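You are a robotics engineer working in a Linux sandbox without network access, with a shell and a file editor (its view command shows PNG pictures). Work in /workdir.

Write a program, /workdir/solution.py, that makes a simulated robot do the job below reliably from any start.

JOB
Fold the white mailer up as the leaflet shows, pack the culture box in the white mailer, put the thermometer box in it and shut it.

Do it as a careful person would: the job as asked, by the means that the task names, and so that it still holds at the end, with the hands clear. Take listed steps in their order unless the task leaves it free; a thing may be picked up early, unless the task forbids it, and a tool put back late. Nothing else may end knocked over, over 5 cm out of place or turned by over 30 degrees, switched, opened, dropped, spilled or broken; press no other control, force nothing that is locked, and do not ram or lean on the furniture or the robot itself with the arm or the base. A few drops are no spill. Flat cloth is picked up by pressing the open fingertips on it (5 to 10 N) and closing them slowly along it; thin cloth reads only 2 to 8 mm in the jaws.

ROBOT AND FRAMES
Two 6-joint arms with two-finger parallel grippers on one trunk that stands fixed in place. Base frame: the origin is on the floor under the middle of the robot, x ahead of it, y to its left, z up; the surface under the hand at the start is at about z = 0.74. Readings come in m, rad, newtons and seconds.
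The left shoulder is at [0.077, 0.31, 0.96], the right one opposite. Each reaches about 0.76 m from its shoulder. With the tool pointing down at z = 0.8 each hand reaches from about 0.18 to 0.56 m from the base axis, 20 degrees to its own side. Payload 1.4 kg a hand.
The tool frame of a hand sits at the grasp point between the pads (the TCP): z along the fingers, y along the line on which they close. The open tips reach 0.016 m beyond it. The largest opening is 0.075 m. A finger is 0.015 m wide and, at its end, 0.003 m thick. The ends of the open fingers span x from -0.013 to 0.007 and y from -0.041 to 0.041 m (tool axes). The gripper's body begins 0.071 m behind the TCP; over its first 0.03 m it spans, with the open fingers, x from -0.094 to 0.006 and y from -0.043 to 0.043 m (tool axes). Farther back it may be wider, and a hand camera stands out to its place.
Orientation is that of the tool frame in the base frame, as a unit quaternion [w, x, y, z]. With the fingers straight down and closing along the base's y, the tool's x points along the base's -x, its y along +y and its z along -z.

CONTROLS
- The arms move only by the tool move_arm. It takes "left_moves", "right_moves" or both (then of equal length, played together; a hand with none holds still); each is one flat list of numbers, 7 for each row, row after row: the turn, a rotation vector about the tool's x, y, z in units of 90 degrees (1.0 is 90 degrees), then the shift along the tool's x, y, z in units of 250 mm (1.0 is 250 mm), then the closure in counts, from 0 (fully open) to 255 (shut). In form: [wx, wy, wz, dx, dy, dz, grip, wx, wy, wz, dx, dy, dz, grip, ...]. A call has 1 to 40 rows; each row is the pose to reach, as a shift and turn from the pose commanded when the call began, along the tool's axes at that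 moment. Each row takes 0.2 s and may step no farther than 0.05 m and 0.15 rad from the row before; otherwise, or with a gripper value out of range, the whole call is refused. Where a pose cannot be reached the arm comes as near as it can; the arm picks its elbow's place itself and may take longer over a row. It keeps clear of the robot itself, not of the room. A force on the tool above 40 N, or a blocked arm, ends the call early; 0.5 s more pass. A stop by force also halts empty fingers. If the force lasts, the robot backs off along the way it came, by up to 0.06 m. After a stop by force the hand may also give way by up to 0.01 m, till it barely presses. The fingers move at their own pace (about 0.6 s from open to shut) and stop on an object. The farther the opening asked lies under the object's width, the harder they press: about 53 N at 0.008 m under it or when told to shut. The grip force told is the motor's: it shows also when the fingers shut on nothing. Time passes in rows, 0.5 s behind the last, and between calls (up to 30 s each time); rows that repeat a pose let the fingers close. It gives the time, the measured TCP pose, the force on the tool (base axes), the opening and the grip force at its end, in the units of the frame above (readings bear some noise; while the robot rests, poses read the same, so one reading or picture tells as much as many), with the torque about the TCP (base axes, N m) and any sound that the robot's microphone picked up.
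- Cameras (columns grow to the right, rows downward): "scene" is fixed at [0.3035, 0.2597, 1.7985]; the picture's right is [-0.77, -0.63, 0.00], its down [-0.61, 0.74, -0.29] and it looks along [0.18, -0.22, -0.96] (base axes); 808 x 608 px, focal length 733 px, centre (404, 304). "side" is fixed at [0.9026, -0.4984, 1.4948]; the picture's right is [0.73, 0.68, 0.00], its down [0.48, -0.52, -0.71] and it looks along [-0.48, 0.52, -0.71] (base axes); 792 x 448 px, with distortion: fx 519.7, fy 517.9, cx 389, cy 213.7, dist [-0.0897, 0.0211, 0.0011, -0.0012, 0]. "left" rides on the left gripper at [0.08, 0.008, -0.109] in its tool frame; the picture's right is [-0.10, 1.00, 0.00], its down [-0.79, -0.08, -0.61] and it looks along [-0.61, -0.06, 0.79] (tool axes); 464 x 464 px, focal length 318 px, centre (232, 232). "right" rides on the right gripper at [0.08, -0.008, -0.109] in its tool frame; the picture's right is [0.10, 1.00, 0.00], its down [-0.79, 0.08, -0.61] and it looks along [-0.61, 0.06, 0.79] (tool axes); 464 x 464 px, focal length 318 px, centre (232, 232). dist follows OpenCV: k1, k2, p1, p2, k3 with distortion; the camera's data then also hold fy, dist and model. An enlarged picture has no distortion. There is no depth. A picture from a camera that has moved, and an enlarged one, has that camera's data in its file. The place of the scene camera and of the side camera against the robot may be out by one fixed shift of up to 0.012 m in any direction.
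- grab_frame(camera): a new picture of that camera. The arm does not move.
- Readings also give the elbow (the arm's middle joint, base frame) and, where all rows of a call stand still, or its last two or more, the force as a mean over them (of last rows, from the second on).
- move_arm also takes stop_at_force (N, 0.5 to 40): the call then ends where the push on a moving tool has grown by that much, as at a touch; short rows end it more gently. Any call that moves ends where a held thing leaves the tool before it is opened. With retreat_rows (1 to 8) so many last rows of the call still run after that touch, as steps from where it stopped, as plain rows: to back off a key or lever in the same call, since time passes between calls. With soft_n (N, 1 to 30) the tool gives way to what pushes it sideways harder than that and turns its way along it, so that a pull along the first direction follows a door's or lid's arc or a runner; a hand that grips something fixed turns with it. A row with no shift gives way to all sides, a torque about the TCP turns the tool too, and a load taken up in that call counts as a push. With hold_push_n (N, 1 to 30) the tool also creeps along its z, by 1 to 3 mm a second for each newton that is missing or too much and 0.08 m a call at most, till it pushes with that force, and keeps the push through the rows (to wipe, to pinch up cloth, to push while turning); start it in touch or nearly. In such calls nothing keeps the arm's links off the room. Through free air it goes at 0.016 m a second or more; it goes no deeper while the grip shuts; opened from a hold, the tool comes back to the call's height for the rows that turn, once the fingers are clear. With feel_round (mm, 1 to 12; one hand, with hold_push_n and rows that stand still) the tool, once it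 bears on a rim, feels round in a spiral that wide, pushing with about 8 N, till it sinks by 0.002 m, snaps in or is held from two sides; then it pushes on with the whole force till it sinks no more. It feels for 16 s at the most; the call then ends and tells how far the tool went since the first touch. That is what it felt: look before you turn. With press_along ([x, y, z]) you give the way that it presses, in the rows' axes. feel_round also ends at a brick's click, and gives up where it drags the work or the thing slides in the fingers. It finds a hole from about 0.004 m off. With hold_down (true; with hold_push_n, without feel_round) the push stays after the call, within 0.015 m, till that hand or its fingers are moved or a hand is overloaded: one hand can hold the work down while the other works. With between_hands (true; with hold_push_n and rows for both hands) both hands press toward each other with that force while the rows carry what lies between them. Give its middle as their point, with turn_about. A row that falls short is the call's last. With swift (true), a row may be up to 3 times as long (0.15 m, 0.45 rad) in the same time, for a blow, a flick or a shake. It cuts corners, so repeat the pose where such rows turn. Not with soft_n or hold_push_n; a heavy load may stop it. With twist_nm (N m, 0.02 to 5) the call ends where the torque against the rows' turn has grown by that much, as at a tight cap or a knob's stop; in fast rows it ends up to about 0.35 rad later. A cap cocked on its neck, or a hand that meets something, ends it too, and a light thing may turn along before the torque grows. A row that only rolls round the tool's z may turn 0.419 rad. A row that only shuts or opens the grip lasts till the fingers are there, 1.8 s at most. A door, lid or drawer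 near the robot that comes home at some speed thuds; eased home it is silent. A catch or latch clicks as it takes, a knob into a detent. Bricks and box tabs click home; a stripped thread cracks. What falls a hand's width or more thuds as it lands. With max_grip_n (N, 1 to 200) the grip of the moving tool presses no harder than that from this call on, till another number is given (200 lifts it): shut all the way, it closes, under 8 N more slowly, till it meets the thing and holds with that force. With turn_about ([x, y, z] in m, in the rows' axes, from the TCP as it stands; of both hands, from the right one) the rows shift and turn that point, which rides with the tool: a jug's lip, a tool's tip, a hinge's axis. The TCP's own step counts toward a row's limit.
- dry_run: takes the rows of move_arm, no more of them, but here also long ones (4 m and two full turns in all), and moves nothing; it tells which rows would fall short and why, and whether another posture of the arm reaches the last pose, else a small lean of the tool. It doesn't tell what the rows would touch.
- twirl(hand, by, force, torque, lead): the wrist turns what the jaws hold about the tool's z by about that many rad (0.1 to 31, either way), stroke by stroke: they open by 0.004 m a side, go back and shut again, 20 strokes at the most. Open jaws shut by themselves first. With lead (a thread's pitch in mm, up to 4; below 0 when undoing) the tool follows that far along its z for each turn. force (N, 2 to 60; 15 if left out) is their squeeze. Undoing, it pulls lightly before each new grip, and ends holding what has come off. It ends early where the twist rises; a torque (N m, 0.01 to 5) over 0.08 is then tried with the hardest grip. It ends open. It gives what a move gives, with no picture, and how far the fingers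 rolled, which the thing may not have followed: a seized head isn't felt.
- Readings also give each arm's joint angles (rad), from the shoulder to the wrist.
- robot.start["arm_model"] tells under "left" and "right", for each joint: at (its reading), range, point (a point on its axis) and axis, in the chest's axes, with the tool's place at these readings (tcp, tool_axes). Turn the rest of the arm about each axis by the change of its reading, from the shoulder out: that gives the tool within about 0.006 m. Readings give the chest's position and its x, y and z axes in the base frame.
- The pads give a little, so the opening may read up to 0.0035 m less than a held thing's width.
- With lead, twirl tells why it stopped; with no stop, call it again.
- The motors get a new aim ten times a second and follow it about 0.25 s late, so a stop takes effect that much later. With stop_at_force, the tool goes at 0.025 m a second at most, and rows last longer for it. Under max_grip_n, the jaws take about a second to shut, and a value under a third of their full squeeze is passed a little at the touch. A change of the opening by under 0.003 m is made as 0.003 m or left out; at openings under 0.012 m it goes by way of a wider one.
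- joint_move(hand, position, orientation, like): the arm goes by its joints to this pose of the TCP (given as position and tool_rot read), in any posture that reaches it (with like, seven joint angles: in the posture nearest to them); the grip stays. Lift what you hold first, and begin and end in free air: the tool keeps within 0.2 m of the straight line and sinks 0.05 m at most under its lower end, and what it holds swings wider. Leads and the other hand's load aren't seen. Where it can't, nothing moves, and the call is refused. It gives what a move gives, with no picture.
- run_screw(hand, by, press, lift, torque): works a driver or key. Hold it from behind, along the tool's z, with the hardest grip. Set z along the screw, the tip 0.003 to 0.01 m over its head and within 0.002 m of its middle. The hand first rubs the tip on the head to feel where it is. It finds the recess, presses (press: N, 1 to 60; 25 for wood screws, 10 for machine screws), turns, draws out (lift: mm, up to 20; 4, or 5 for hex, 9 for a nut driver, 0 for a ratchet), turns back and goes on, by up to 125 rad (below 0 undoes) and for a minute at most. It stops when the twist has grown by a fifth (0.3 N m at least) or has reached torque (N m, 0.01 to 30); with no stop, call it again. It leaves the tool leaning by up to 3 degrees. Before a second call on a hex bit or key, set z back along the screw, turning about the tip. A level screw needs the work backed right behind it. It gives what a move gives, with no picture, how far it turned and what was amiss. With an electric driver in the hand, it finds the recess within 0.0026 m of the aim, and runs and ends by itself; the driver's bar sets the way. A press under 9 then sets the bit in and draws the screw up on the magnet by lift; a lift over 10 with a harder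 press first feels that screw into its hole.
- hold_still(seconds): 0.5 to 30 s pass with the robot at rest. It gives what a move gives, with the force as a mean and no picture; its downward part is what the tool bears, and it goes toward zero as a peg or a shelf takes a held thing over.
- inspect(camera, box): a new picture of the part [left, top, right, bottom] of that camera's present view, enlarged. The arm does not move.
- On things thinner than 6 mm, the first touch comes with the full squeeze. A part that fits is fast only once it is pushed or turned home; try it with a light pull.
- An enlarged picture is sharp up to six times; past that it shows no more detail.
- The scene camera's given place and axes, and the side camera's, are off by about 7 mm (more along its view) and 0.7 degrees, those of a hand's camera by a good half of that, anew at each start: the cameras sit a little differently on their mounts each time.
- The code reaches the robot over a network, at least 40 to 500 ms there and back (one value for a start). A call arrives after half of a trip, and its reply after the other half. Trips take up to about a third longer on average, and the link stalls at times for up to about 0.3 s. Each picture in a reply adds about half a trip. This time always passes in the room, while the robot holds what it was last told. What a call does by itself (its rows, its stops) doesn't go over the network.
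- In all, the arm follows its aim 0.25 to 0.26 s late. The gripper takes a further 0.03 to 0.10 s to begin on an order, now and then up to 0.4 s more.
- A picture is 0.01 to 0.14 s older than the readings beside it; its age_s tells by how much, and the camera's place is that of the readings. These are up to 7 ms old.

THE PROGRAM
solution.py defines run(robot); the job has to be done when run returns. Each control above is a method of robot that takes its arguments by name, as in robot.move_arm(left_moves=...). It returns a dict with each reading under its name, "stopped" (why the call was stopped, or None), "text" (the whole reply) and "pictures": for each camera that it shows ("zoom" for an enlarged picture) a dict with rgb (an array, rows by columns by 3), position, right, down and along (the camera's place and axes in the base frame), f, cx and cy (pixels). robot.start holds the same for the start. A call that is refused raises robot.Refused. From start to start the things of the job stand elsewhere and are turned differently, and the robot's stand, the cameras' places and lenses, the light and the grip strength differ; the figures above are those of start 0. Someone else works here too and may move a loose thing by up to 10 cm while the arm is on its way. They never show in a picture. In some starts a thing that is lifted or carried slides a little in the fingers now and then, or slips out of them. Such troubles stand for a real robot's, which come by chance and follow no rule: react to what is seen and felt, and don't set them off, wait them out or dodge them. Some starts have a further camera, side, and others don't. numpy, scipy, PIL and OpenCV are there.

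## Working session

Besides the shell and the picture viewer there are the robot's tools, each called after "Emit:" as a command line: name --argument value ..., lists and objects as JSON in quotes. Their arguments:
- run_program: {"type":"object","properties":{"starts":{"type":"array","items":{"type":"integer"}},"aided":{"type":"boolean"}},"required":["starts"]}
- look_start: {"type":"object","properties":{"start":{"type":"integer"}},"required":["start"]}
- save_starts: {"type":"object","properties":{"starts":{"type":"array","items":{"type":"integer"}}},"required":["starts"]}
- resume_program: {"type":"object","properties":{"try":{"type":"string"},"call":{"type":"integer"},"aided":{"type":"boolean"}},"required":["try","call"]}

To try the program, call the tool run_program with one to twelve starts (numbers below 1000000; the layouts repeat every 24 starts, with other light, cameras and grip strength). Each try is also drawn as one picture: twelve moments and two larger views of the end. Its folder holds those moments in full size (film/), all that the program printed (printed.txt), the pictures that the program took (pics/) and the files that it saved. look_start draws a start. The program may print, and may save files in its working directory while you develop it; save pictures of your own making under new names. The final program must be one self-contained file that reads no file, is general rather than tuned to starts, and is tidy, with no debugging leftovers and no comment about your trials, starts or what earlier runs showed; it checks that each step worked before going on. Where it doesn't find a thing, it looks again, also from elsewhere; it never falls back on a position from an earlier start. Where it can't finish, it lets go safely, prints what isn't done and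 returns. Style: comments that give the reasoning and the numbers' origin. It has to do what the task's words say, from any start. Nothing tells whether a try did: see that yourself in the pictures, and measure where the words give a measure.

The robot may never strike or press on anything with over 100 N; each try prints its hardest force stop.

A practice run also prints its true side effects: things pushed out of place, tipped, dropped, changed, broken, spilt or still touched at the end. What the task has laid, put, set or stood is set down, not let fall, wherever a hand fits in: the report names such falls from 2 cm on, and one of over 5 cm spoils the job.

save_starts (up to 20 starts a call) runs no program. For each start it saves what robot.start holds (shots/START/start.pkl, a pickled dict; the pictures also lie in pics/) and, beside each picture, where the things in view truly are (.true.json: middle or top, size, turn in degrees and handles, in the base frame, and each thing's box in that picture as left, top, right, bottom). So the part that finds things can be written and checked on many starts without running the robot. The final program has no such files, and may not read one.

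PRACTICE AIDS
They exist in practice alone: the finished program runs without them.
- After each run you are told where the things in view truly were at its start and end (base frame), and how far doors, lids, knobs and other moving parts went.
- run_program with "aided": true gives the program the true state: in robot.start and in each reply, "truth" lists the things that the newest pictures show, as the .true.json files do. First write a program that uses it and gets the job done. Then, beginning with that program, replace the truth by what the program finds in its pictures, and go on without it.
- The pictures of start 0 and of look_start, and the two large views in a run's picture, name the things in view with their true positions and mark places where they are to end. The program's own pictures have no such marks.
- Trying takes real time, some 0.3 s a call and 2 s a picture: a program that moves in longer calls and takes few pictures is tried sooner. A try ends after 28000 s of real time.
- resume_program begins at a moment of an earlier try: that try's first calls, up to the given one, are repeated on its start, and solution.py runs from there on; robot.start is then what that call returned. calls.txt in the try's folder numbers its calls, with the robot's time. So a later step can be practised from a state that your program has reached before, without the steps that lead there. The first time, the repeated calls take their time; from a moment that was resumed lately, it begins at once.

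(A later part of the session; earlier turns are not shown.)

```bash
cd /workdir && cat src/a_base.py src/b_model.py src/d_rig.py
```

```text
import copy

import cv2
import numpy as np
from scipy.optimize import least_squares
from scipy.spatial.transform import Rotation

HANDS = ("left", "right")
SIDE = {"left": 1.0, "right": -1.0}
EX, EY, EZ = np.eye(3)
TABLE = 0.74


def unit(v):
    v = np.asarray(v, float)
    return v / np.linalg.norm(v)


def turn(axis, angle):
    """Rotation matrix about a unit axis."""
    x, y, z = axis
    k = np.array([[0, -z, y], [z, 0, -x], [-y, x, 0]], float)
    return np.eye(3) + np.sin(angle) * k + (1 - np.cos(angle)) * (k @ k)


def rotmat(v):
    a = np.linalg.norm(v)
    return turn(np.asarray(v) / a, a) if a > 1e-12 else np.eye(3)


def rotvec(r):
    return Rotation.from_matrix(r).as_rotvec()


def pose(r=None, p=None):
    t = np.eye(4)
    if r is not None:
        t[:3, :3] = r
    if p is not None:
        t[:3, 3] = p
    return t


def inv(t):
    return pose(t[:3, :3].T, -t[:3, :3].T @ t[:3, 3])


def apply(t, p):
    return np.asarray(p, float) @ t[:3, :3].T + t[:3, 3]


def twist(v):
    """Pose from six numbers: a rotation vector and a shift."""
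    return pose(rotmat(v[:3]), v[3:6])


def about(point, axis, angle):
    r = turn(axis, angle)
    return pose(r, np.asarray(point, float) - r @ point)


def frame(z, x):
    """Tool axes with the fingers along z and the camera's side towards x."""
    z = unit(z)
    x = unit(np.asarray(x, float) - z * np.dot(x, z))
    return np.stack([x, np.cross(z, x), z], 1)


def blend(a, b, s):
    r = a[:3, :3] @ rotmat(s * rotvec(a[:3, :3].T @ b[:3, :3]))
    return pose(r, a[:3, 3] + s * (b[:3, 3] - a[:3, 3]))


def apart(a, b):
    """Distance and angle between two poses."""
    c = (np.trace(a[:3, :3].T @ b[:3, :3]) - 1) / 2
    return np.linalg.norm(a[:3, 3] - b[:3, 3]), np.arccos(np.clip(c, -1, 1))


def wrap(a):
    return (a + np.pi) % (2 * np.pi) - np.pi


# ---------------------------------------------------------------- the arms
# The links are those of robot.start["arm_model"], turned to the joint angles
# Q_REF: upper arm upright, forearm level, fingers straight down.
Q_REF = np.array([0, 0, np.pi / 2, np.pi / 2, np.pi / 2, 0])
Q_MIN = np.array([-2.583, -1.536, 0.035, -1.536, 0.035, -2.059])
Q_MAX = np.array([3.019, 2.059, 3.054, 1.536, 3.107, 2.059])
R_DOWN = np.diag([-1.0, 1.0, -1.0])
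WRIST_IN_TOOL = np.array([-0.044, 0.0, -0.1663])
UPPER, FORE, FORE_BEND = 0.264, np.hypot(0.245, 0.06), np.arctan2(0.06, 0.245)


def joint_lines(hand):
    s = SIDE[hand]
    points = np.array([[0.06, 0.3 * s, 0.96], [0.08, 0.3 * s, 0.96], [0.08, 0.3 * s, 1.224],
                       [0.325, 0.3 * s, 1.284], [0.325, 0.3 * s, 1.21], [0.325, 0.3 * s, 1.21]])
    axes = np.array([-s * EZ, EY, EY, EY, s * EX, s * EZ])
    return points, axes


LINES = {hand: joint_lines(hand) for hand in HANDS}


def forward(hand, q):
    """Tool pose, and the joints' points and axes, at the joint angles q."""
    points, axes = LINES[hand]
    r, p = np.eye(3), np.zeros(3)
    pts, axs = np.zeros((6, 3)), np.zeros((6, 3))
    for i in range(6):
        pts[i], axs[i] = r @ points[i] + p, r @ axes[i]
        r = r @ turn(axes[i], q[i] - Q_REF[i])
        p = pts[i] - r @ points[i]
    r = r @ R_DOWN
    return pose(r, pts[5] - r @ WRIST_IN_TOOL), pts, axs


def inverse(hand, t):
    """Joint angles (elbow up) for a tool pose, and the least margin to a limit in rad."""
    s = SIDE[hand]
    w = apply(t, WRIST_IN_TOOL) - LINES[hand][0][0]
    yaw = np.arctan2(w[1], w[0])
    m = turn(EZ, -yaw) @ t[:3, :3] @ R_DOWN
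    pitch = np.arctan2(m[0, 2], m[2, 2])
    lean = -np.arcsin(np.clip(m[1, 2], -1, 1))
    roll = np.arctan2(m[1, 0], m[1, 1])
    x = np.hypot(w[0], w[1]) - 0.02 + 0.074 * np.sin(pitch)
    z = w[2] + 0.074 * np.cos(pitch)
    d = np.hypot(x, z)
    spare = UPPER + FORE - d
    d = np.clip(d, 0.02, UPPER + FORE - 1e-6)
    q2 = np.arctan2(x, z) - np.arccos((UPPER ** 2 + d * d - FORE ** 2) / (2 * UPPER * d))
    q3 = np.pi - np.arccos((UPPER ** 2 + FORE ** 2 - d * d) / (2 * UPPER * FORE)) + FORE_BEND
    q = np.array([-s * yaw, q2, q3, pitch - q2 - q3 + np.pi, s * lean + np.pi / 2, s * roll])
    # A stretched elbow counts as a limit too: 0.01 m of spare reach is worth 0.1 rad.
    return q, min((q - Q_MIN).min(), (Q_MAX - q).min(), 10 * spare)
from a_base import *


# -------------------------------------------------------------- the mailer
# Mailer frame: origin in the middle of the floor panel's underside, x along the
# floor, y towards the lid. The outline (mm) was traced from a rectified picture
# of the blank. Each panel is a stiff plate; its crease lies at half thickness.
BOARD = 0.003
FRONT_Y, SIDE_X, WALL = 0.0615, 0.1033, 0.063


def both_halves(half):
    """A polygon that is symmetric about x = 0, from its half at x > 0."""
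    return half + [(-x, y) for x, y in reversed(half)]


def make_panels():
    """name: (parent, point on the crease, crease axis, outline), all in the flat blank."""
    notch = [(11.1, -124.7), (9.8, -119.4), (5.9, -115.4), (1.5, -114.0)]
    table = {
        "floor": (None, (0, 0), EX, both_halves([(103.3, -61.5), (103.3, 61.5)])),
        "front": ("floor", (0, -61.5), -EX, both_halves(notch[::-1] + [(101, -124.7), (101, -61.5)])),
        "back": ("floor", (0, 61.5), EX, both_halves([(101, 61.5), (101, 125.5)])),
        "lid": ("back", (0, 124.5), EX, both_halves([(93, 124.5), (93, 245.5)])),
        "tuck": ("lid", (0, 244.1), EX, both_halves(
            [(87.6, 244.1), (87.7, 280), (86, 288.4), (81.3, 295.3), (74.2, 300.1), (66, 302)])),
    }
    ear = [(100, 65.1), (154, 65.1), (157.9, 69), (157.9, 106.8), (133, 120.6), (100, 122.6)]
    tab = [(234.9, 20.3), (238, 22.5), (238, 42.3), (234.9, 44.6), (234.9, 55.9), (173, 58.7)]
    wing = [(92.2, 128.2), (101.5, 129.3), (110.3, 133.4), (119.3, 140.3), (128.9, 150.7),
            (146.6, 178.5), (146.5, 219), (92.2, 238.6)]
    outer = [(103.3, 61.5), (109.7, 63.2), (167.5, 63.2)]
    for s in (1, -1):
        for name, parent, x, outline in [
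                ("outer", "floor", 103.3, outer + [(x, -y) for x, y in outer[::-1]]),
                ("top", ("outer", s), 166.3, [(166.3, 58.7), (173, 58.7), (173, -58.7), (166.3, -58.7)]),
                ("inner", ("top", s), 173.0, tab + [(x, -y) for x, y in tab[::-1]]),
                ("front ear", "front", 100.0, [(x, -y) for x, y in ear]),
                ("back ear", "back", 100.0, ear),
                ("wing", "lid", 92.2, wing)]:
            table[name, s] = (parent, (s * x, 0), -s * EY, [(s * x, y) for x, y in outline])
    panels = {}
    for name, (parent, point, axis, outline) in table.items():
        outline = np.array(outline, float) / 1000
        after = np.roll(outline, -1, 0)
        if np.sum(outline[:, 0] * after[:, 1] - outline[:, 1] * after[:, 0]) < 0:
            outline = outline[::-1]
        panels[name] = (parent, np.array([point[0] / 1000, point[1] / 1000, BOARD / 2]), axis, outline)
    return panels


PANELS = make_panels()
CREASES = [name for name in PANELS if name != "floor"]
SLOTS = [np.array([(x - 2.3, y + 13), (x + 2.3, y + 13), (x + 2.3, y - 13), (x - 2.3, y - 13)]) / 1000
         for x in (-97.2, 97.2) for y in (-32.5, 32.5)]


def panel_poses(base, angles):
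    """For each panel, the pose that takes points of the flat blank to their places."""
    poses = {"floor": base}
    for name in CREASES:
        parent, point, axis, _ = PANELS[name]
        a = angles.get(name, 0.0)
        poses[name] = poses[parent] @ about(point, axis, a) if a else poses[parent]
    return poses


def inside(outline, pts):
    """Which of the points (..., 2) lie inside a polygon."""
    x, y = pts[..., 0], pts[..., 1]
    result = np.zeros(x.shape, bool)
    for (x0, y0), (x1, y1) in zip(outline, np.roll(outline, -1, 0)):
        if y0 != y1:
            result ^= ((y0 > y) != (y1 > y)) & (x < x0 + (y - y0) * (x1 - x0) / (y1 - y0))
    return result


def along_outline(outline, step):
    """Evenly spread points on a polygon, with the outward normals."""
    pts, normals = [], []
    for a, b in zip(outline, np.roll(outline, -1, 0)):
        length = np.linalg.norm(b - a)
        if length < 0.004:
            continue
        n = max(1, int(round(length / step)))
        pts += [a + (b - a) * (i + 0.5) / n for i in range(n)]
        normals += [np.array([b[1] - a[1], a[0] - b[0]]) / length] * n
    return np.array(pts), np.array(normals)


def blank_outline(step):
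    """Points and outward normals on the rim of the flat blank's upper face, slots included."""
    found = [along_outline(p[3], step) for p in PANELS.values()] + [along_outline(s, step) for s in SLOTS]
    pts, normals = (np.concatenate(c) for c in zip(*found))
    free = np.ones(len(pts), bool)
    for p in PANELS.values():
        free &= ~inside(p[3], pts + 0.0035 * normals)
    for s in SLOTS:
        free |= inside(s, pts + 0.0035 * normals)
    pts, normals = pts[free], normals[free]
    return np.c_[pts, np.full(len(pts), BOARD)], np.c_[normals, np.zeros(len(pts))]


# --------------------------------------------------------------- the hands
TIP_Z, OPEN = 0.016, 0.075


def box_corners(xs, ys, zs):
    return np.array([(x, y, z) for x in xs for y in ys for z in zs], float)


def hand_parts(opening):
    """Convex pieces of a hand (tool frame), measured in pictures of it from three sides."""
    h = 500 * opening
    parts = []
    for s in (1, -1):
        # A finger is a wedge: (x from, x to, z, thickness) in mm.
        cuts = [(-6, 6.5, 16, 3), (-26, 6.5, -7, 7.5), (-66, 7, -42, 18), (-97, 7, -64, 24), (-97, 7, -73, 24)]
        for pair in zip(cuts, cuts[1:]):
            parts.append(np.concatenate([box_corners((a, b), (s * h, s * (h + t)), (z,)) for a, b, z, t in pair]))
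    parts.append(box_corners((-98, 8), (-max(49, h + 24), max(49, h + 24)), (-96, -71)))
    parts.append(box_corners((-92, -12), (-32, 32), (-150, -96)))
    parts.append(box_corners((-78, -10), (-38, 38), (-215, -150)))
    parts.append(box_corners((-14, 80), (-14, 14), (-128, -114)))
    parts.append(box_corners((72, 108), (-22, 22), (-140, -104)))
    return [p / 1000 for p in parts]
from c_see import *


# ------------------------------------------------- where the hands truly are
def gravity_torques(hand, q):
    """Rough torques of the arm's own weight; they only serve to scale its sag."""
    t, pts, axes = forward(hand, q)
    masses = np.array([0, 1.4, 1.0, 0.45, 0.4, 0.6])
    centres = np.array([pts[0], (pts[1] + pts[2]) / 2, (pts[2] + pts[3]) / 2, (pts[3] + pts[4]) / 2, pts[5],
                        apply(t, [-0.044, 0, -0.09])])
    moments = np.cumsum((masses[:, None] * centres)[::-1], 0)[::-1] - np.cumsum(masses[::-1])[::-1, None] * pts
    return -9.81 * (moments[:, 1] * axes[:, 0] - moments[:, 0] * axes[:, 1])


class Arm:
    """The readings come from the motors. What lies between them and the true tool pose is
    fitted at each start: the joints' zero errors, sag and play, and the place of the arm's foot."""

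    # zero errors (rad), sag (rad / N m), play (rad), foot (rad, m): typical values and their spread
    MEAN = np.r_[np.zeros(6), [0, 7e-4, 5e-4, 9e-3, 0.012, 0], [-0.0023, -0.0012, -5e-4, -9e-4, -0.0025, -0.0013],
                 [0, -0.015, 0, 0, 0, 0]]
    SIGMA = np.r_[[0.02, 0.015, 0.02, 0.05, 0.04, 0.03], [1e-6, 5e-4, 1e-3, 5e-3, 8e-3, 1e-6], np.full(6, 8e-4),
                  [0.006, 0.01, 0.015, 0.025, 0.025, 0.005]]
    # How far a command has to lead each joint before friction lets it move (rad), as read in free air.
    FRICTION = np.array([0.0065, 0.027, 0.019, 0.024, 0.016, 0.012])
    # The joints' stiffness (N m / rad), from the forces read while pressing on the table.
    STIFFNESS = np.array([70, 75, 70, 12, 10, 8])

    def __init__(self, hand):
        self.hand = hand
        self.errors = self.MEAN.copy()
        self.mount = None
        self.friction = self.FRICTION.copy()
        self.droop = np.zeros(6)
        self.q = None
        self.heading = np.zeros(6)
        self.command = None
        self.goal = None
        self.lags = []
        self.opening = OPEN

    def foot(self, errors):
        shoulder = pose(None, LINES[self.hand][0][0])
        return shoulder @ twist(errors[18:]) @ inv(shoulder)

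    def true_pose(self, q=None, heading=None, errors=None):
        q, heading = (self.q, self.heading) if q is None else (q, heading)
        e = self.errors if errors is None else errors
        bent = q + e[:6] + e[6:12] * gravity_torques(self.hand, q) + e[12:18] * heading
        return self.foot(e) @ forward(self.hand, bent)[0]

    def motor_angles(self, t):
        """Motor angles that put the tool truly at t (play aside), and their margin to the limits."""
        e = self.errors
        q, margin = inverse(self.hand, inv(self.foot(e)) @ t)
        q = q - e[:6] - e[6:12] * gravity_torques(self.hand, q)
        return q, min(margin, (q - Q_MIN).min(), (Q_MAX - q).min())

    def shortfall(self):
        """The further force that would bring the fingertip from where it is to where it should be."""
        t, pts, axes = forward(self.hand, self.q)
        levers = np.cross(axes, apply(t, [0, self.goal.y, TIP_Z]) - pts)
        miss = self.goal.tip() - apply(self.true_pose(), [0, self.goal.y, TIP_Z])
        return np.linalg.solve(levers.T @ (levers / self.STIFFNESS[:, None]), miss)

    def calibrate(self, told_mount, fingers, views):
        """Fit the errors to camera poses that were measured on the blank."""
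        def weight(information, floor):
            spread = np.linalg.inv(information + np.eye(6)) + np.diag(floor ** 2)
            return np.linalg.cholesky(np.linalg.inv(spread)).T

        # What the model leaves unexplained is about 2 mrad and 0.5 mm.
        weights = [weight(v[3], np.array([0.002] * 3 + [0.0005] * 3)) for v in views]
        finger_weight = weight(fingers[1], np.array([0.002] * 3 + [0.0005] * 3))

        def misses(x):
            errors, mount = self.MEAN + x[:24] * self.SIGMA, told_mount @ twist(x[24:] * MOUNT_SIGMA)
            out = [x, finger_weight @ (x[24:] * MOUNT_SIGMA - fingers[0])]
            for (q, heading, seen, _), w in zip(views, weights):
                d = inv(seen) @ self.true_pose(q, heading, errors) @ mount
                out.append(w @ np.r_[rotvec(d[:3, :3]), d[:3, 3]])
            return np.concatenate(out)

        fit = least_squares(misses, np.zeros(30), loss="soft_l1", f_scale=2.5, max_nfev=25)
        self.errors = self.MEAN + fit.x[:24] * self.SIGMA
        self.mount = told_mount @ twist(fit.x[24:] * MOUNT_SIGMA)
        return np.sqrt(np.mean(fit.fun[36:] ** 2))


class Trouble(Exception):
    """A step went wrong; the text says how."""


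class Slipped(Trouble):
    """What the fingers held has left them."""


class Aim:
    """What a hand is to do at one moment: its true pose, its opening, and the force (base
    axes) with which it pushes at a fingertip, which lies at this y of the tool."""

    def __init__(self, t, gap, push=0, y=0.0):
        self.t, self.gap, self.push, self.y = t, gap, np.zeros(3) + push, y

    def tip(self):
        return apply(self.t, [0, self.y, TIP_Z])

    def towards(self, other, s):
        """Part of the way to another aim; the fingertip goes straight."""
        y = self.y + s * (other.y - self.y)
        r = blend(self.t, other.t, s)[:3, :3]
        tip = self.tip() + s * (other.tip() - self.tip())
        return Aim(pose(r, tip - r @ [0, y, TIP_Z]), self.gap + s * (other.gap - self.gap),
                   self.push + s * (other.push - self.push), y)

    def shifted(self, by):
        return Aim(pose(None, by) @ self.t, self.gap, y=self.y)

    def pushing(self, force):
        aim = copy.copy(self)
        aim.push = np.zeros(3) + force
        return aim


def through(start, aims, step=0.012):
    """One aim for each row of 0.2 s: at most step (m), and 6 rad or 600 N for each metre of it."""
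    path = []
    for b in aims:
        a = path[-1] if path else start
        d, turned = apart(a.t, b.t)
        n = int(max(d, turned / 6, np.linalg.norm(b.push - a.push) / 600, abs(b.gap - a.gap) / 2) / step) + 1
        path += [a.towards(b, (i + 1) / n) for i in range(n)]
    return path


class Rig:
    """Both arms, driven along true poses with their errors and friction allowed for."""

    def __init__(self, robot):
        self.robot = robot
        self.arms = {hand: Arm(hand) for hand in HANDS}
        self.reply = None
        self.grip_limit = 200
        self.note(robot.start)
        for hand, arm in self.arms.items():
            arm.mount = inv(self.read_pose(hand)) @ Picture(robot.start["pictures"][hand]).told

    def read_pose(self, hand):
        w, x, y, z = self.reply[hand + "_tool_rot"]
        return pose(Rotation.from_quat([x, y, z, w]).as_matrix(), self.reply[hand + "_position"])

    def note(self, reply):
        self.reply = reply
        for hand, arm in self.arms.items():
            arm.q = np.array(reply[hand + "_joint angles"])[[0, 1, 3, 4, 5, 6]]
            arm.opening = reply[hand + "_gripper_width"]
        return reply

    def take_over(self, hand):
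        """Rows count from the last command, which no reading tells: give one that is known."""
        arm = self.arms[hand]
        t = forward(hand, arm.q)[0]
        x, y, z, w = Rotation.from_matrix(t[:3, :3]).as_quat()
        self.note(self.robot.joint_move(hand=hand, position=t[:3, 3].tolist(), orientation=[w, x, y, z],
                                        like=np.insert(arm.q, 2, 0).tolist()))
        self.resume(hand, t)

    def resume(self, hand, command=None):
        """Go on from where a hand is."""
        arm = self.arms[hand]
        arm.command, arm.heading = self.read_pose(hand) if command is None else command, np.zeros(6)
        arm.goal = Aim(arm.true_pose(), arm.goal.gap if arm.goal else OPEN)

    def commands(self, arm, path):
        """Joint commands for a path. The joints are springs with friction: each is led by its
        friction the way it moves, and by the twist that gives the wanted force."""
        mark, out = arm.motor_angles(arm.goal.t)[0], []
        for aim in path:
            q, margin = arm.motor_angles(aim.t)
            if margin < -0.03:
                raise Trouble("the %s hand cannot reach %s" % (arm.hand, np.round(aim.tip(), 3)))
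            # A joint turns round only once the path has gone back by more than the readings' grain.
            moved = np.abs(q - mark) > np.where((q - mark) * arm.heading > 0, 0, 0.002)
            arm.heading = np.where(moved, np.sign(q - mark), arm.heading)
            mark = np.where(moved, q, mark)
            lead = arm.heading * (arm.friction - arm.errors[12:18]) - arm.droop
            t, pts, axes = forward(arm.hand, q)
            lead += np.cross(axes, apply(t, [0, aim.y, TIP_Z]) - pts) @ aim.push / arm.STIFFNESS
            out.append(np.r_[np.clip(q + lead, Q_MIN + 0.002, Q_MAX - 0.002), aim.gap])
        arm.goal = path[-1]
        return out

    def follow(self, rest=1, **paths):
        """Move the named hands along their paths, together; rest more rows let them settle."""
        wanted = {hand: self.commands(self.arms[hand], path) for hand, path in paths.items()}
        last = {hand: np.r_[inverse(hand, self.arms[hand].command)[0], qs[0][6]] for hand, qs in wanted.items()}
        rows = {hand: [] for hand in paths}
        for k in range(max(map(len, wanted.values())) + rest):
            aim = {hand: qs[min(k, len(qs) - 1)] for hand, qs in wanted.items()}
            gaps = [apart(forward(hand, last[hand])[0], forward(hand, aim[hand])[0]) for hand in paths]
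            # Rows are put in where a step would pass the robot's limits of 0.05 m and 0.15 rad.
            n = max(max(int(d / 0.046), int(a / 0.14)) for d, a in gaps) + 1
            for hand in paths:
                rows[hand] += [last[hand] + (aim[hand] - last[hand]) * (i + 1) / n for i in range(n)]
            last = aim
        for k in range(0, len(rows[hand]), 40):
            moves = {}
            for hand in paths:
                arm, numbers = self.arms[hand], []
                for q in rows[hand][k:k + 40]:
                    t = forward(hand, q)[0]
                    d = inv(arm.command) @ t
                    closure = round(255 * np.clip(1 - q[6] / OPEN, 0, 1))
                    numbers += [*(rotvec(d[:3, :3]) / (np.pi / 2)), *(d[:3, 3] / 0.25), closure]
                moves[hand + "_moves"] = [float(v) for v in numbers]
                arm.command = t
            reply = self.note(self.robot.move_arm(**moves, max_grip_n=self.grip_limit))
            # After a stop or a row that fell short, the command is no longer the one that was sent.
            trouble = reply["stopped"] or next((key for key in reply if "out of reach" in key), None)
            if trouble:
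                for hand in paths:
                    if "now the measured one" in trouble:
                        self.resume(hand)
                    else:
                        self.take_over(hand)
                raise (Slipped if "held thing" in trouble else Trouble)(trouble)

    def go(self, hand, *aims, step=0.012, rest=1):
        self.follow(rest, **{hand: through(self.arms[hand].goal, aims, step)})

    def swing(self, hand, target, start=None, step=0.035):
        """A path to an aim that is straight in the joints, for long ways through free air."""
        arm = self.arms[hand]
        start = start or arm.goal
        a, b = arm.motor_angles(start.t)[0], arm.motor_angles(target.t)[0]
        n = max(int(np.abs(b - a).max() / (3 * step)), int(apart(start.t, target.t)[0] / step)) + 1
        return [Aim(arm.true_pose(a + (b - a) * (i + 1) / n, 0), target.gap) for i in range(n - 1)] + [target]

    def learn_friction(self, hand):
        """After a move through free air, each joint trails its command by its friction and droop."""
        arm = self.arms[hand]
        arm.lags.append((arm.heading, inverse(hand, arm.command)[0] - arm.q))
        headings, lags = (np.array(v) for v in zip(*arm.lags))
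        for i in range(6):
            rows = np.r_[np.c_[headings[:, i], -np.ones(len(lags))], np.eye(2)]
            arm.friction[i], arm.droop[i] = np.linalg.lstsq(rows, np.r_[lags[:, i], arm.FRICTION[i], 0], rcond=None)[0]

    def hand_picture(self, hand):
        arm = self.arms[hand]
        pic = Picture(self.robot.grab_frame(camera=hand)["pictures"][hand])
        pic.pose = arm.true_pose() @ arm.mount
        pic.hide([apply(arm.true_pose(), p) for p in hand_parts(arm.opening)[:9]], 6)
        return pic

    def body(self, hand):
        """Convex pieces that cover a hand and its arm."""
        arm = self.arms[hand]
        t = arm.true_pose()
        pts = apply(arm.foot(arm.errors), forward(hand, arm.q)[1])
        ball = 0.05 * np.concatenate([np.eye(3), -np.eye(3), box_corners(*[(-0.577, 0.577)] * 3)])
        links = [np.concatenate([pts[i] + ball, pts[i + 1] + ball]) for i in (1, 2, 3)]
        return [apply(t, p) for p in hand_parts(arm.opening)] + links
```

```bash
cd /workdir && cat src/c_see.py src/e_survey.py
```

```text
from b_model import *


# ---------------------------------------------------------------- pictures
class Picture:
    """One picture with its pinhole camera; pose has the axes right, down, along."""

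    def __init__(self, data):
        self.rgb = np.ascontiguousarray(data["rgb"])
        self.f, self.centre = data["f"], np.array([data["cx"], data["cy"]]) - 0.5
        if data.get("dist") is not None:
            had = np.array([[self.f, 0, self.centre[0]], [0, data.get("fy", self.f), self.centre[1]], [0, 0, 1]])
            wanted = had.copy()
            wanted[1, 1] = self.f
            self.rgb = cv2.undistort(self.rgb, had, np.asarray(data["dist"], float), None, wanted)
        u, _, vt = np.linalg.svd(np.stack([data["right"], data["down"], data["along"]], 1))
        self.told = pose(u @ vt, data["position"])
        self.pose = self.told
        self.hidden = np.zeros(self.rgb.shape[:2], np.uint8)
        # The wood is brown and the board white: the blue channel parts them best.
        self.blue = cv2.GaussianBlur(self.rgb[..., 2].astype(np.float32), (0, 0), 0.7)

    def project(self, pts, at=None):
        p = apply(inv(self.pose if at is None else at), pts)
        return self.centre + self.f * p[..., :2] / np.maximum(p[..., 2:], 0.01)

    def on_plane(self, uv, z):
        uv = np.asarray(uv, float)
        rays = np.concatenate([(uv - self.centre) / self.f, np.ones(uv.shape[:-1] + (1,))], -1) @ self.pose[:3, :3].T
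        return self.pose[:3, 3] + rays * (z - self.pose[2, 3]) / np.minimum(rays[..., 2:], -1e-3)

    def hide(self, parts, margin):
        """Mark the pixels that these convex pieces cover, and a margin in pixels round them."""
        for part in parts:
            depth = apply(inv(self.pose), part)[:, 2]
            if depth.max() > 0.02:
                hull = cv2.convexHull(np.clip(self.project(part), -9999, 9999).astype(np.int32))
                cv2.fillConvexPoly(self.hidden, hull, 1)
                cv2.polylines(self.hidden, [hull], True, 1, 2 * margin + 1)

    def usable(self, uv):
        h, w = self.hidden.shape
        x, y = np.round(uv[..., 0]).astype(int), np.round(uv[..., 1]).astype(int)
        within = (x > 1) & (y > 1) & (x < w - 2) & (y < h - 2)
        return within & (self.hidden[np.clip(y, 0, h - 1), np.clip(x, 0, w - 1)] == 0)


def sample(image, uv):
    uv = uv.astype(np.float32)
    return cv2.remap(image, uv[..., 0], uv[..., 1], cv2.INTER_LINEAR, borderMode=cv2.BORDER_REPLICATE)


def picture_normals(pic, pts, normals, tangents):
    """Pixels of rim points, and the rim's outward normals in the picture."""
    uv = pic.project(pts)
    t = pic.project(pts + 1e-3 * tangents) - uv
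    n = np.stack([t[:, 1], -t[:, 0]], 1) / np.maximum(np.linalg.norm(t, axis=1), 1e-9)[:, None]
    flip = np.sum(n * (pic.project(pts + 1e-3 * normals) - uv), 1) < 0
    n[flip] *= -1
    return uv, n


def seek_rim(pic, uv, n, reach):
    """Along each normal, the nearest strong step from white board to something darker."""
    steps = np.arange(-reach - 2, reach + 2.01, 0.5 if reach < 8 else 1.0)
    k = 2 if reach < 8 else 1
    line = uv[:, None] + steps[None, :, None] * n[:, None]
    v = sample(pic.blue, line)
    drop = (v[:, :-2 * k] - v[:, 2 * k:]) * pic.usable(line)[:, k:-k]
    strength = drop / (v[:, :-2 * k] + 25)
    score = np.minimum(strength, 0.25) * (1 - 0.5 * (steps[k:-k] / (reach + 2)) ** 2)
    score[:, 1:-1] *= (drop[:, 1:-1] >= drop[:, :-2]) & (drop[:, 1:-1] >= drop[:, 2:])
    i = np.argmax(score[:, 1:-1], 1) + 1
    rows = np.arange(len(uv))
    a, b, c = drop[rows, i - 1], drop[rows, i], drop[rows, i + 1]
    fine = np.clip(0.5 * (a - c) / np.minimum(a - 2 * b + c, -1e-6), -0.5, 0.5)
    offset = steps[k:-k][i] + fine * (steps[1] - steps[0])
    return uv + offset[:, None] * n, (score[rows, i] > 0.06) & pic.usable(uv)


def solve(residuals, x, prior, scale, rounds=4):
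    """Gauss-Newton with Cauchy weights; prior(x) gives further residuals in sigmas.

    Returns the solution and the information matrix of the data alone.
    """
    x = np.array(x, float)
    for _ in range(rounds):
        r, p = residuals(x), prior(x)
        nudged = [x + 1e-5 * e for e in np.eye(len(x))]
        j = np.stack([residuals(y) - r for y in nudged], 1) / 1e-5
        jp = np.stack([prior(y) - p for y in nudged], 1) / 1e-5
        w = 1 / (1 + (r / scale) ** 2) / scale ** 2
        information = j.T @ (w[:, None] * j)
        x -= np.linalg.solve(information + jp.T @ jp, j.T @ (w * r) + jp.T @ p)
    return x, information


RIM, RIM_OUT = blank_outline(0.004)
# How far a hand camera may sit off its told place (rad, m): the task's figures.
MOUNT_SIGMA = np.array([0.005] * 3 + [0.003, 0.003, 0.005])


def place_camera(pic, base, reaches=(40, 40, 25, 15, 8, 4, 3, 3)):
    """Move a picture's camera till the flat blank at base fits what it shows.

    Returns the information matrix of the camera's pose (a twist in its own frame)
    and the share of the rim in view that was found within a pixel.
    """
    pts, out = apply(base, RIM), RIM_OUT @ base[:3, :3].T
    start = pic.pose
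    x = np.zeros(6)
    sigma = np.array([0.06] * 3 + [0.015] * 3)
    for reach in reaches:
        uv, n = picture_normals(pic, pts, out, np.cross(EZ, out))
        seen, ok = seek_rim(pic, uv, n, reach)
        if ok.sum() < 20:
            return np.zeros((6, 6)), 0.0
        x, information = solve(lambda v: np.sum((pic.project(pts[ok], start @ twist(v)) - seen[ok]) * n[ok], 1),
                               x, lambda v: v / sigma, max(0.6, reach / 5), 3)
        pic.pose = start @ twist(x)
    miss = np.abs(np.sum((pic.project(pts) - seen) * n, 1))
    return information, np.sum(ok & (miss < 1)) / max(1, pic.usable(uv).sum())


def finger_rim(opening):
    """Points, outward normals and tangents of the fingers' outline as their own camera sees it.

    The shape (mm) was fitted to hand-camera pictures at several openings. The fingers
    travel 4.4 % farther than the opening reads, as their pads overlap when shut.
    """
    half = 522 * opening
    back, thick = [-10, -5, 0, 6, 12, 20, 30, 40], [2.9, 3.8, 4.7, 5.7, 7.0, 10.4, 14.6, 18.8]
    rim = []
    for s in (1, -1):
        for b in np.arange(-10, 38, 2.0):
            t, t1 = np.interp([b, b + 1], back, thick)
            rim.append([(6.5, s * (half + t), -b), (0, s, 0), (0, s * (t1 - t), -1)])
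        if opening > 0.03:
            rim += [[(-6 - k, s * (half - 1.26 + 0.071 * k), 16 - k), (0, -s, 0), (-1, 0, -1)] for k in range(3, 45, 3)]
        rim += [[(6.5, s * (half + (1.2 if opening > 0.03 else 0.3)), 16.6), (1, 0, 1), (0, 1, 0)]] * 3
    rim = np.array(rim, float)
    return rim[:, 0] / 1000, rim[:, 1], rim[:, 2]


def fit_mount(shots, mount):
    """The camera's true place on its hand, from the fingers' outline in (picture, opening) pairs."""
    x = np.zeros(6)
    views = []
    for pic, opening in shots:
        view = copy.copy(pic)
        view.hidden = np.zeros_like(pic.hidden)
        view.blue = cv2.GaussianBlur(pic.rgb[..., 0].astype(np.float32), (0, 0), 0.7)
        views.append((view, finger_rim(opening)))
    for reach in (24, 24, 14, 8, 4, 3, 3):
        found = []
        for view, (pts, normals, tangents) in views:
            view.pose = mount @ twist(x)
            uv, n = picture_normals(view, pts, normals, tangents)
            seen, ok = seek_rim(view, uv, -n, reach)
            found.append((view, pts[ok], seen[ok], n[ok]))
        x, information = solve(
            lambda v: np.concatenate([np.sum((w.project(p, mount @ twist(v)) - s) * n, 1) for w, p, s, n in found]),
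            x, lambda v: v / MOUNT_SIGMA, max(0.5, reach / 5), 3)
    return x, information / len(shots)


def find_blank(pic):
    """Rough pose of the flat blank: its outline is matched to the white patches of a top view."""
    cell = 0.005
    xs, ys = np.arange(-0.1, 1.1, cell), np.arange(-0.7, 0.7, cell)
    grid = np.stack(list(np.meshgrid(xs, ys)) + [np.full((len(ys), len(xs)), TABLE)], -1)
    uv = pic.project(grid)
    known = pic.usable(uv)
    blue = sample(cv2.blur(pic.blue, (3, 3)), uv)
    level = cv2.threshold(blue[known].astype(np.uint8), 0, 255, cv2.THRESH_OTSU)[0]
    white = np.where(known, np.where(blue > level, 1, -1), 0).astype(np.float32)
    half = 68
    best = (-np.inf,)
    for yaw in np.radians(np.arange(0, 360, 3)):
        shape = np.zeros((2 * half + 1, 2 * half + 1), np.uint8)
        for panel in PANELS.values():
            corners = (panel[3] @ turn(EZ, yaw)[:2, :2].T / cell + half) * 16
            cv2.fillPoly(shape, [np.round(corners).astype(np.int32)], 1, shift=4)
        inner_band = shape - cv2.erode(shape, np.ones((7, 7), np.uint8))
        outer_band = cv2.dilate(shape, np.ones((7, 7), np.uint8)) - shape
        template = (0.2 * shape + inner_band - outer_band.astype(float)).astype(np.float32)
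        match = cv2.matchTemplate(white, template / np.abs(template).sum(), cv2.TM_CCORR)
        _, score, _, (i, j) = cv2.minMaxLoc(match)
        if score > best[0]:
            best = (score, pose(turn(EZ, yaw), [xs[i + half], ys[j + half], TABLE]))
    return best[1], best[0]


def slid(base, v):
    """A pose on the table, turned by v[0] and shifted by v[1:3] in its own axes."""
    return base @ pose(turn(EZ, v[0]), [v[1], v[2], 0])


def place_blank(pic, base, reaches=(20, 12, 6, 3, 3)):
    """Slide the flat blank till it fits the picture; also gives the share of its rim that was found."""
    for reach in reaches:
        out = RIM_OUT @ base[:3, :3].T
        uv, n = picture_normals(pic, apply(base, RIM), out, np.cross(EZ, out))
        seen, ok = seek_rim(pic, uv, n, reach)

        def misses(v):
            return np.sum((pic.project(apply(slid(base, v), RIM[ok])) - seen[ok]) * n[ok], 1)

        x, _ = solve(misses, np.zeros(3), lambda v: v / 0.1, max(0.6, reach / 5), 3)
        share = np.sum(np.abs(misses(x)) < 2) / max(1, pic.usable(uv).sum())
        base = slid(base, x)
    return base, share
from d_rig import *


def aimed(hand, point, pitch=0.0, lean=0.0, roll=0.0):
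    """Tool pose with the fingertips at point: straight down and facing away from the
    shoulder, then pitched outwards, leant sideways and rolled (degrees, mirrored for the right)."""
    s = SIDE[hand]
    yaw = np.arctan2(point[1] - 0.3 * s, point[0] - 0.06)
    a, b, c = np.radians([pitch, lean, roll])
    r = turn(EZ, yaw) @ turn(EY, -a) @ turn(EX, s * b) @ turn(EZ, s * c) @ R_DOWN
    return pose(r, np.asarray(point, float) - TIP_Z * r[:, 2])


def lowest(t, opening=0.075):
    return min(apply(t, p)[:, 2].min() for p in hand_parts(opening))


def parked(hand):
    return Aim(aimed(hand, [0.2, 0.55 * SIDE[hand], 0.95]), OPEN)


class Survey(Rig):
    """Finds the blank and uses it as the target on which arms and cameras are calibrated."""

    # (pitch, lean, roll) in degrees and height of the tips: spread over the postures of the job
    VIEWS = [(0, 0, 0, 0.22), (-10, 20, 60, 0.12), (25, 35, 100, 0.08), (45, 0, 50, 0.07), (10, -35, 20, 0.07),
             (35, -30, -40, 0.08), (0, -10, -100, 0.07), (30, 25, -80, 0.08), (-10, 30, -20, 0.06), (15, 0, 10, 0.05)]

    def __init__(self, robot):
        super().__init__(robot)
        self.scene = Picture(robot.start["pictures"]["scene"])
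        self.base = None
        self.angles = {}

    def scene_picture(self, pts=None, margin=15):
        """A picture of the scene camera, enlarged round these points."""
        if pts is None:
            pic = Picture(self.robot.grab_frame(camera="scene")["pictures"]["scene"])
        else:
            uv = self.scene.project(pts)
            h, w = self.scene.hidden.shape
            low = np.clip(uv.min(0) - margin, 0, [w - 40, h - 40])
            high = np.clip(uv.max(0) + margin, low + 40, [w, h])
            pic = Picture(self.robot.inspect(camera="scene", box=[int(v) for v in (*low, *high)])["pictures"]["zoom"])
        pic.pose = self.scene.pose
        for hand in HANDS:
            pic.hide(self.body(hand), int(0.006 * pic.f))
        return pic

    def park(self, *hands):
        self.follow(**{hand: self.swing(hand, parked(hand)) for hand in hands})

    def view_of_blank(self, hand, pitch, lean, roll, height):
        """The reachable pose of this posture whose picture would fix the camera best."""
        arm, best = self.arms[hand], (-np.inf, None)
        for x in np.arange(0.24, 0.5, 0.04):
            for y in np.arange(-0.15, 0.26, 0.05):
                t = aimed(hand, [x, y * SIDE[hand], TABLE + height], pitch, lean, roll)
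                if arm.motor_angles(t)[1] < 0.12 or apply(t, hand_parts(0)[-1])[:, 0].min() < 0.16:
                    continue
                t[2, 3] += max(0.0, TABLE + 0.05 - lowest(t))
                p = apply(inv(t @ arm.mount) @ self.base, RIM)
                uv = p[:, :2] / p[:, 2:]
                seen = (p[:, 2] > 0) & (np.abs(uv).max(1) < 0.68) & (uv[:, 1] < 0.6 * np.abs(uv[:, 0]) - 0.1)
                if seen.sum() > 30:
                    score = np.log(np.sum(1 / p[seen, 2] ** 2)) + np.linalg.slogdet(np.cov(uv[seen].T))[1]
                    best = max(best, (score, t), key=lambda c: c[0])
        return best[1]

    def measure_camera(self, pic):
        """Place a hand camera on the blank; a poor fit is begun again from other headings."""
        told = pic.pose
        seeds = sorted(((a, b) for a in range(-2, 3) for b in range(-2, 3)), key=lambda s: np.hypot(*s))
        for a, b in seeds:
            pic.pose = told @ twist([0.09 * a, 0.09 * b, 0, 0, 0, 0])
            information, share = place_camera(pic, self.base)
            if share > 0.85:
                return information
        return None

    def calibrate(self, hand):
        arm = self.arms[hand]
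        told, views, shots = arm.mount, [], []
        for k, posture in enumerate(self.VIEWS):
            t = self.view_of_blank(hand, *posture)
            if t is None:
                continue
            path = self.swing(hand, Aim(t, OPEN * (1 - k % 2)))
            self.follow(4, **{hand: [aim.shifted(EZ * max(0.0, TABLE + 0.05 - lowest(aim.t))) for aim in path]})
            self.learn_friction(hand)
            pic = self.hand_picture(hand)
            shots.append((pic, arm.opening))
            information = self.measure_camera(pic)
            if information is not None:
                views.append((arm.q, arm.heading, pic.pose, information))
                if len(views) in (1, 3):
                    arm.calibrate(told, fit_mount(shots, told), views)
                    arm.goal = Aim(arm.true_pose(), arm.goal.gap)
        fingers = fit_mount(shots, told)
        misfit = arm.calibrate(told, fingers, views)
        arm.goal = Aim(arm.true_pose(), arm.goal.gap)
        print(hand, len(views), 'views', round(misfit, 2), arm.friction*1000,arm.droop*1000)
        self.park(hand)
        return views

    def survey(self):
        for hand in HANDS:
            self.take_over(hand)
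        self.park(*HANDS)
        pic = self.scene_picture()
        self.base = place_blank(pic, find_blank(pic)[0])[0]
        pic = self.scene_picture(apply(self.base, RIM))
        self.base, share = place_blank(pic, self.base)
        place_camera(pic, self.base, (4, 3, 3))
        self.scene.pose = pic.pose
        for hand in HANDS:
            self.calibrate(hand)
```

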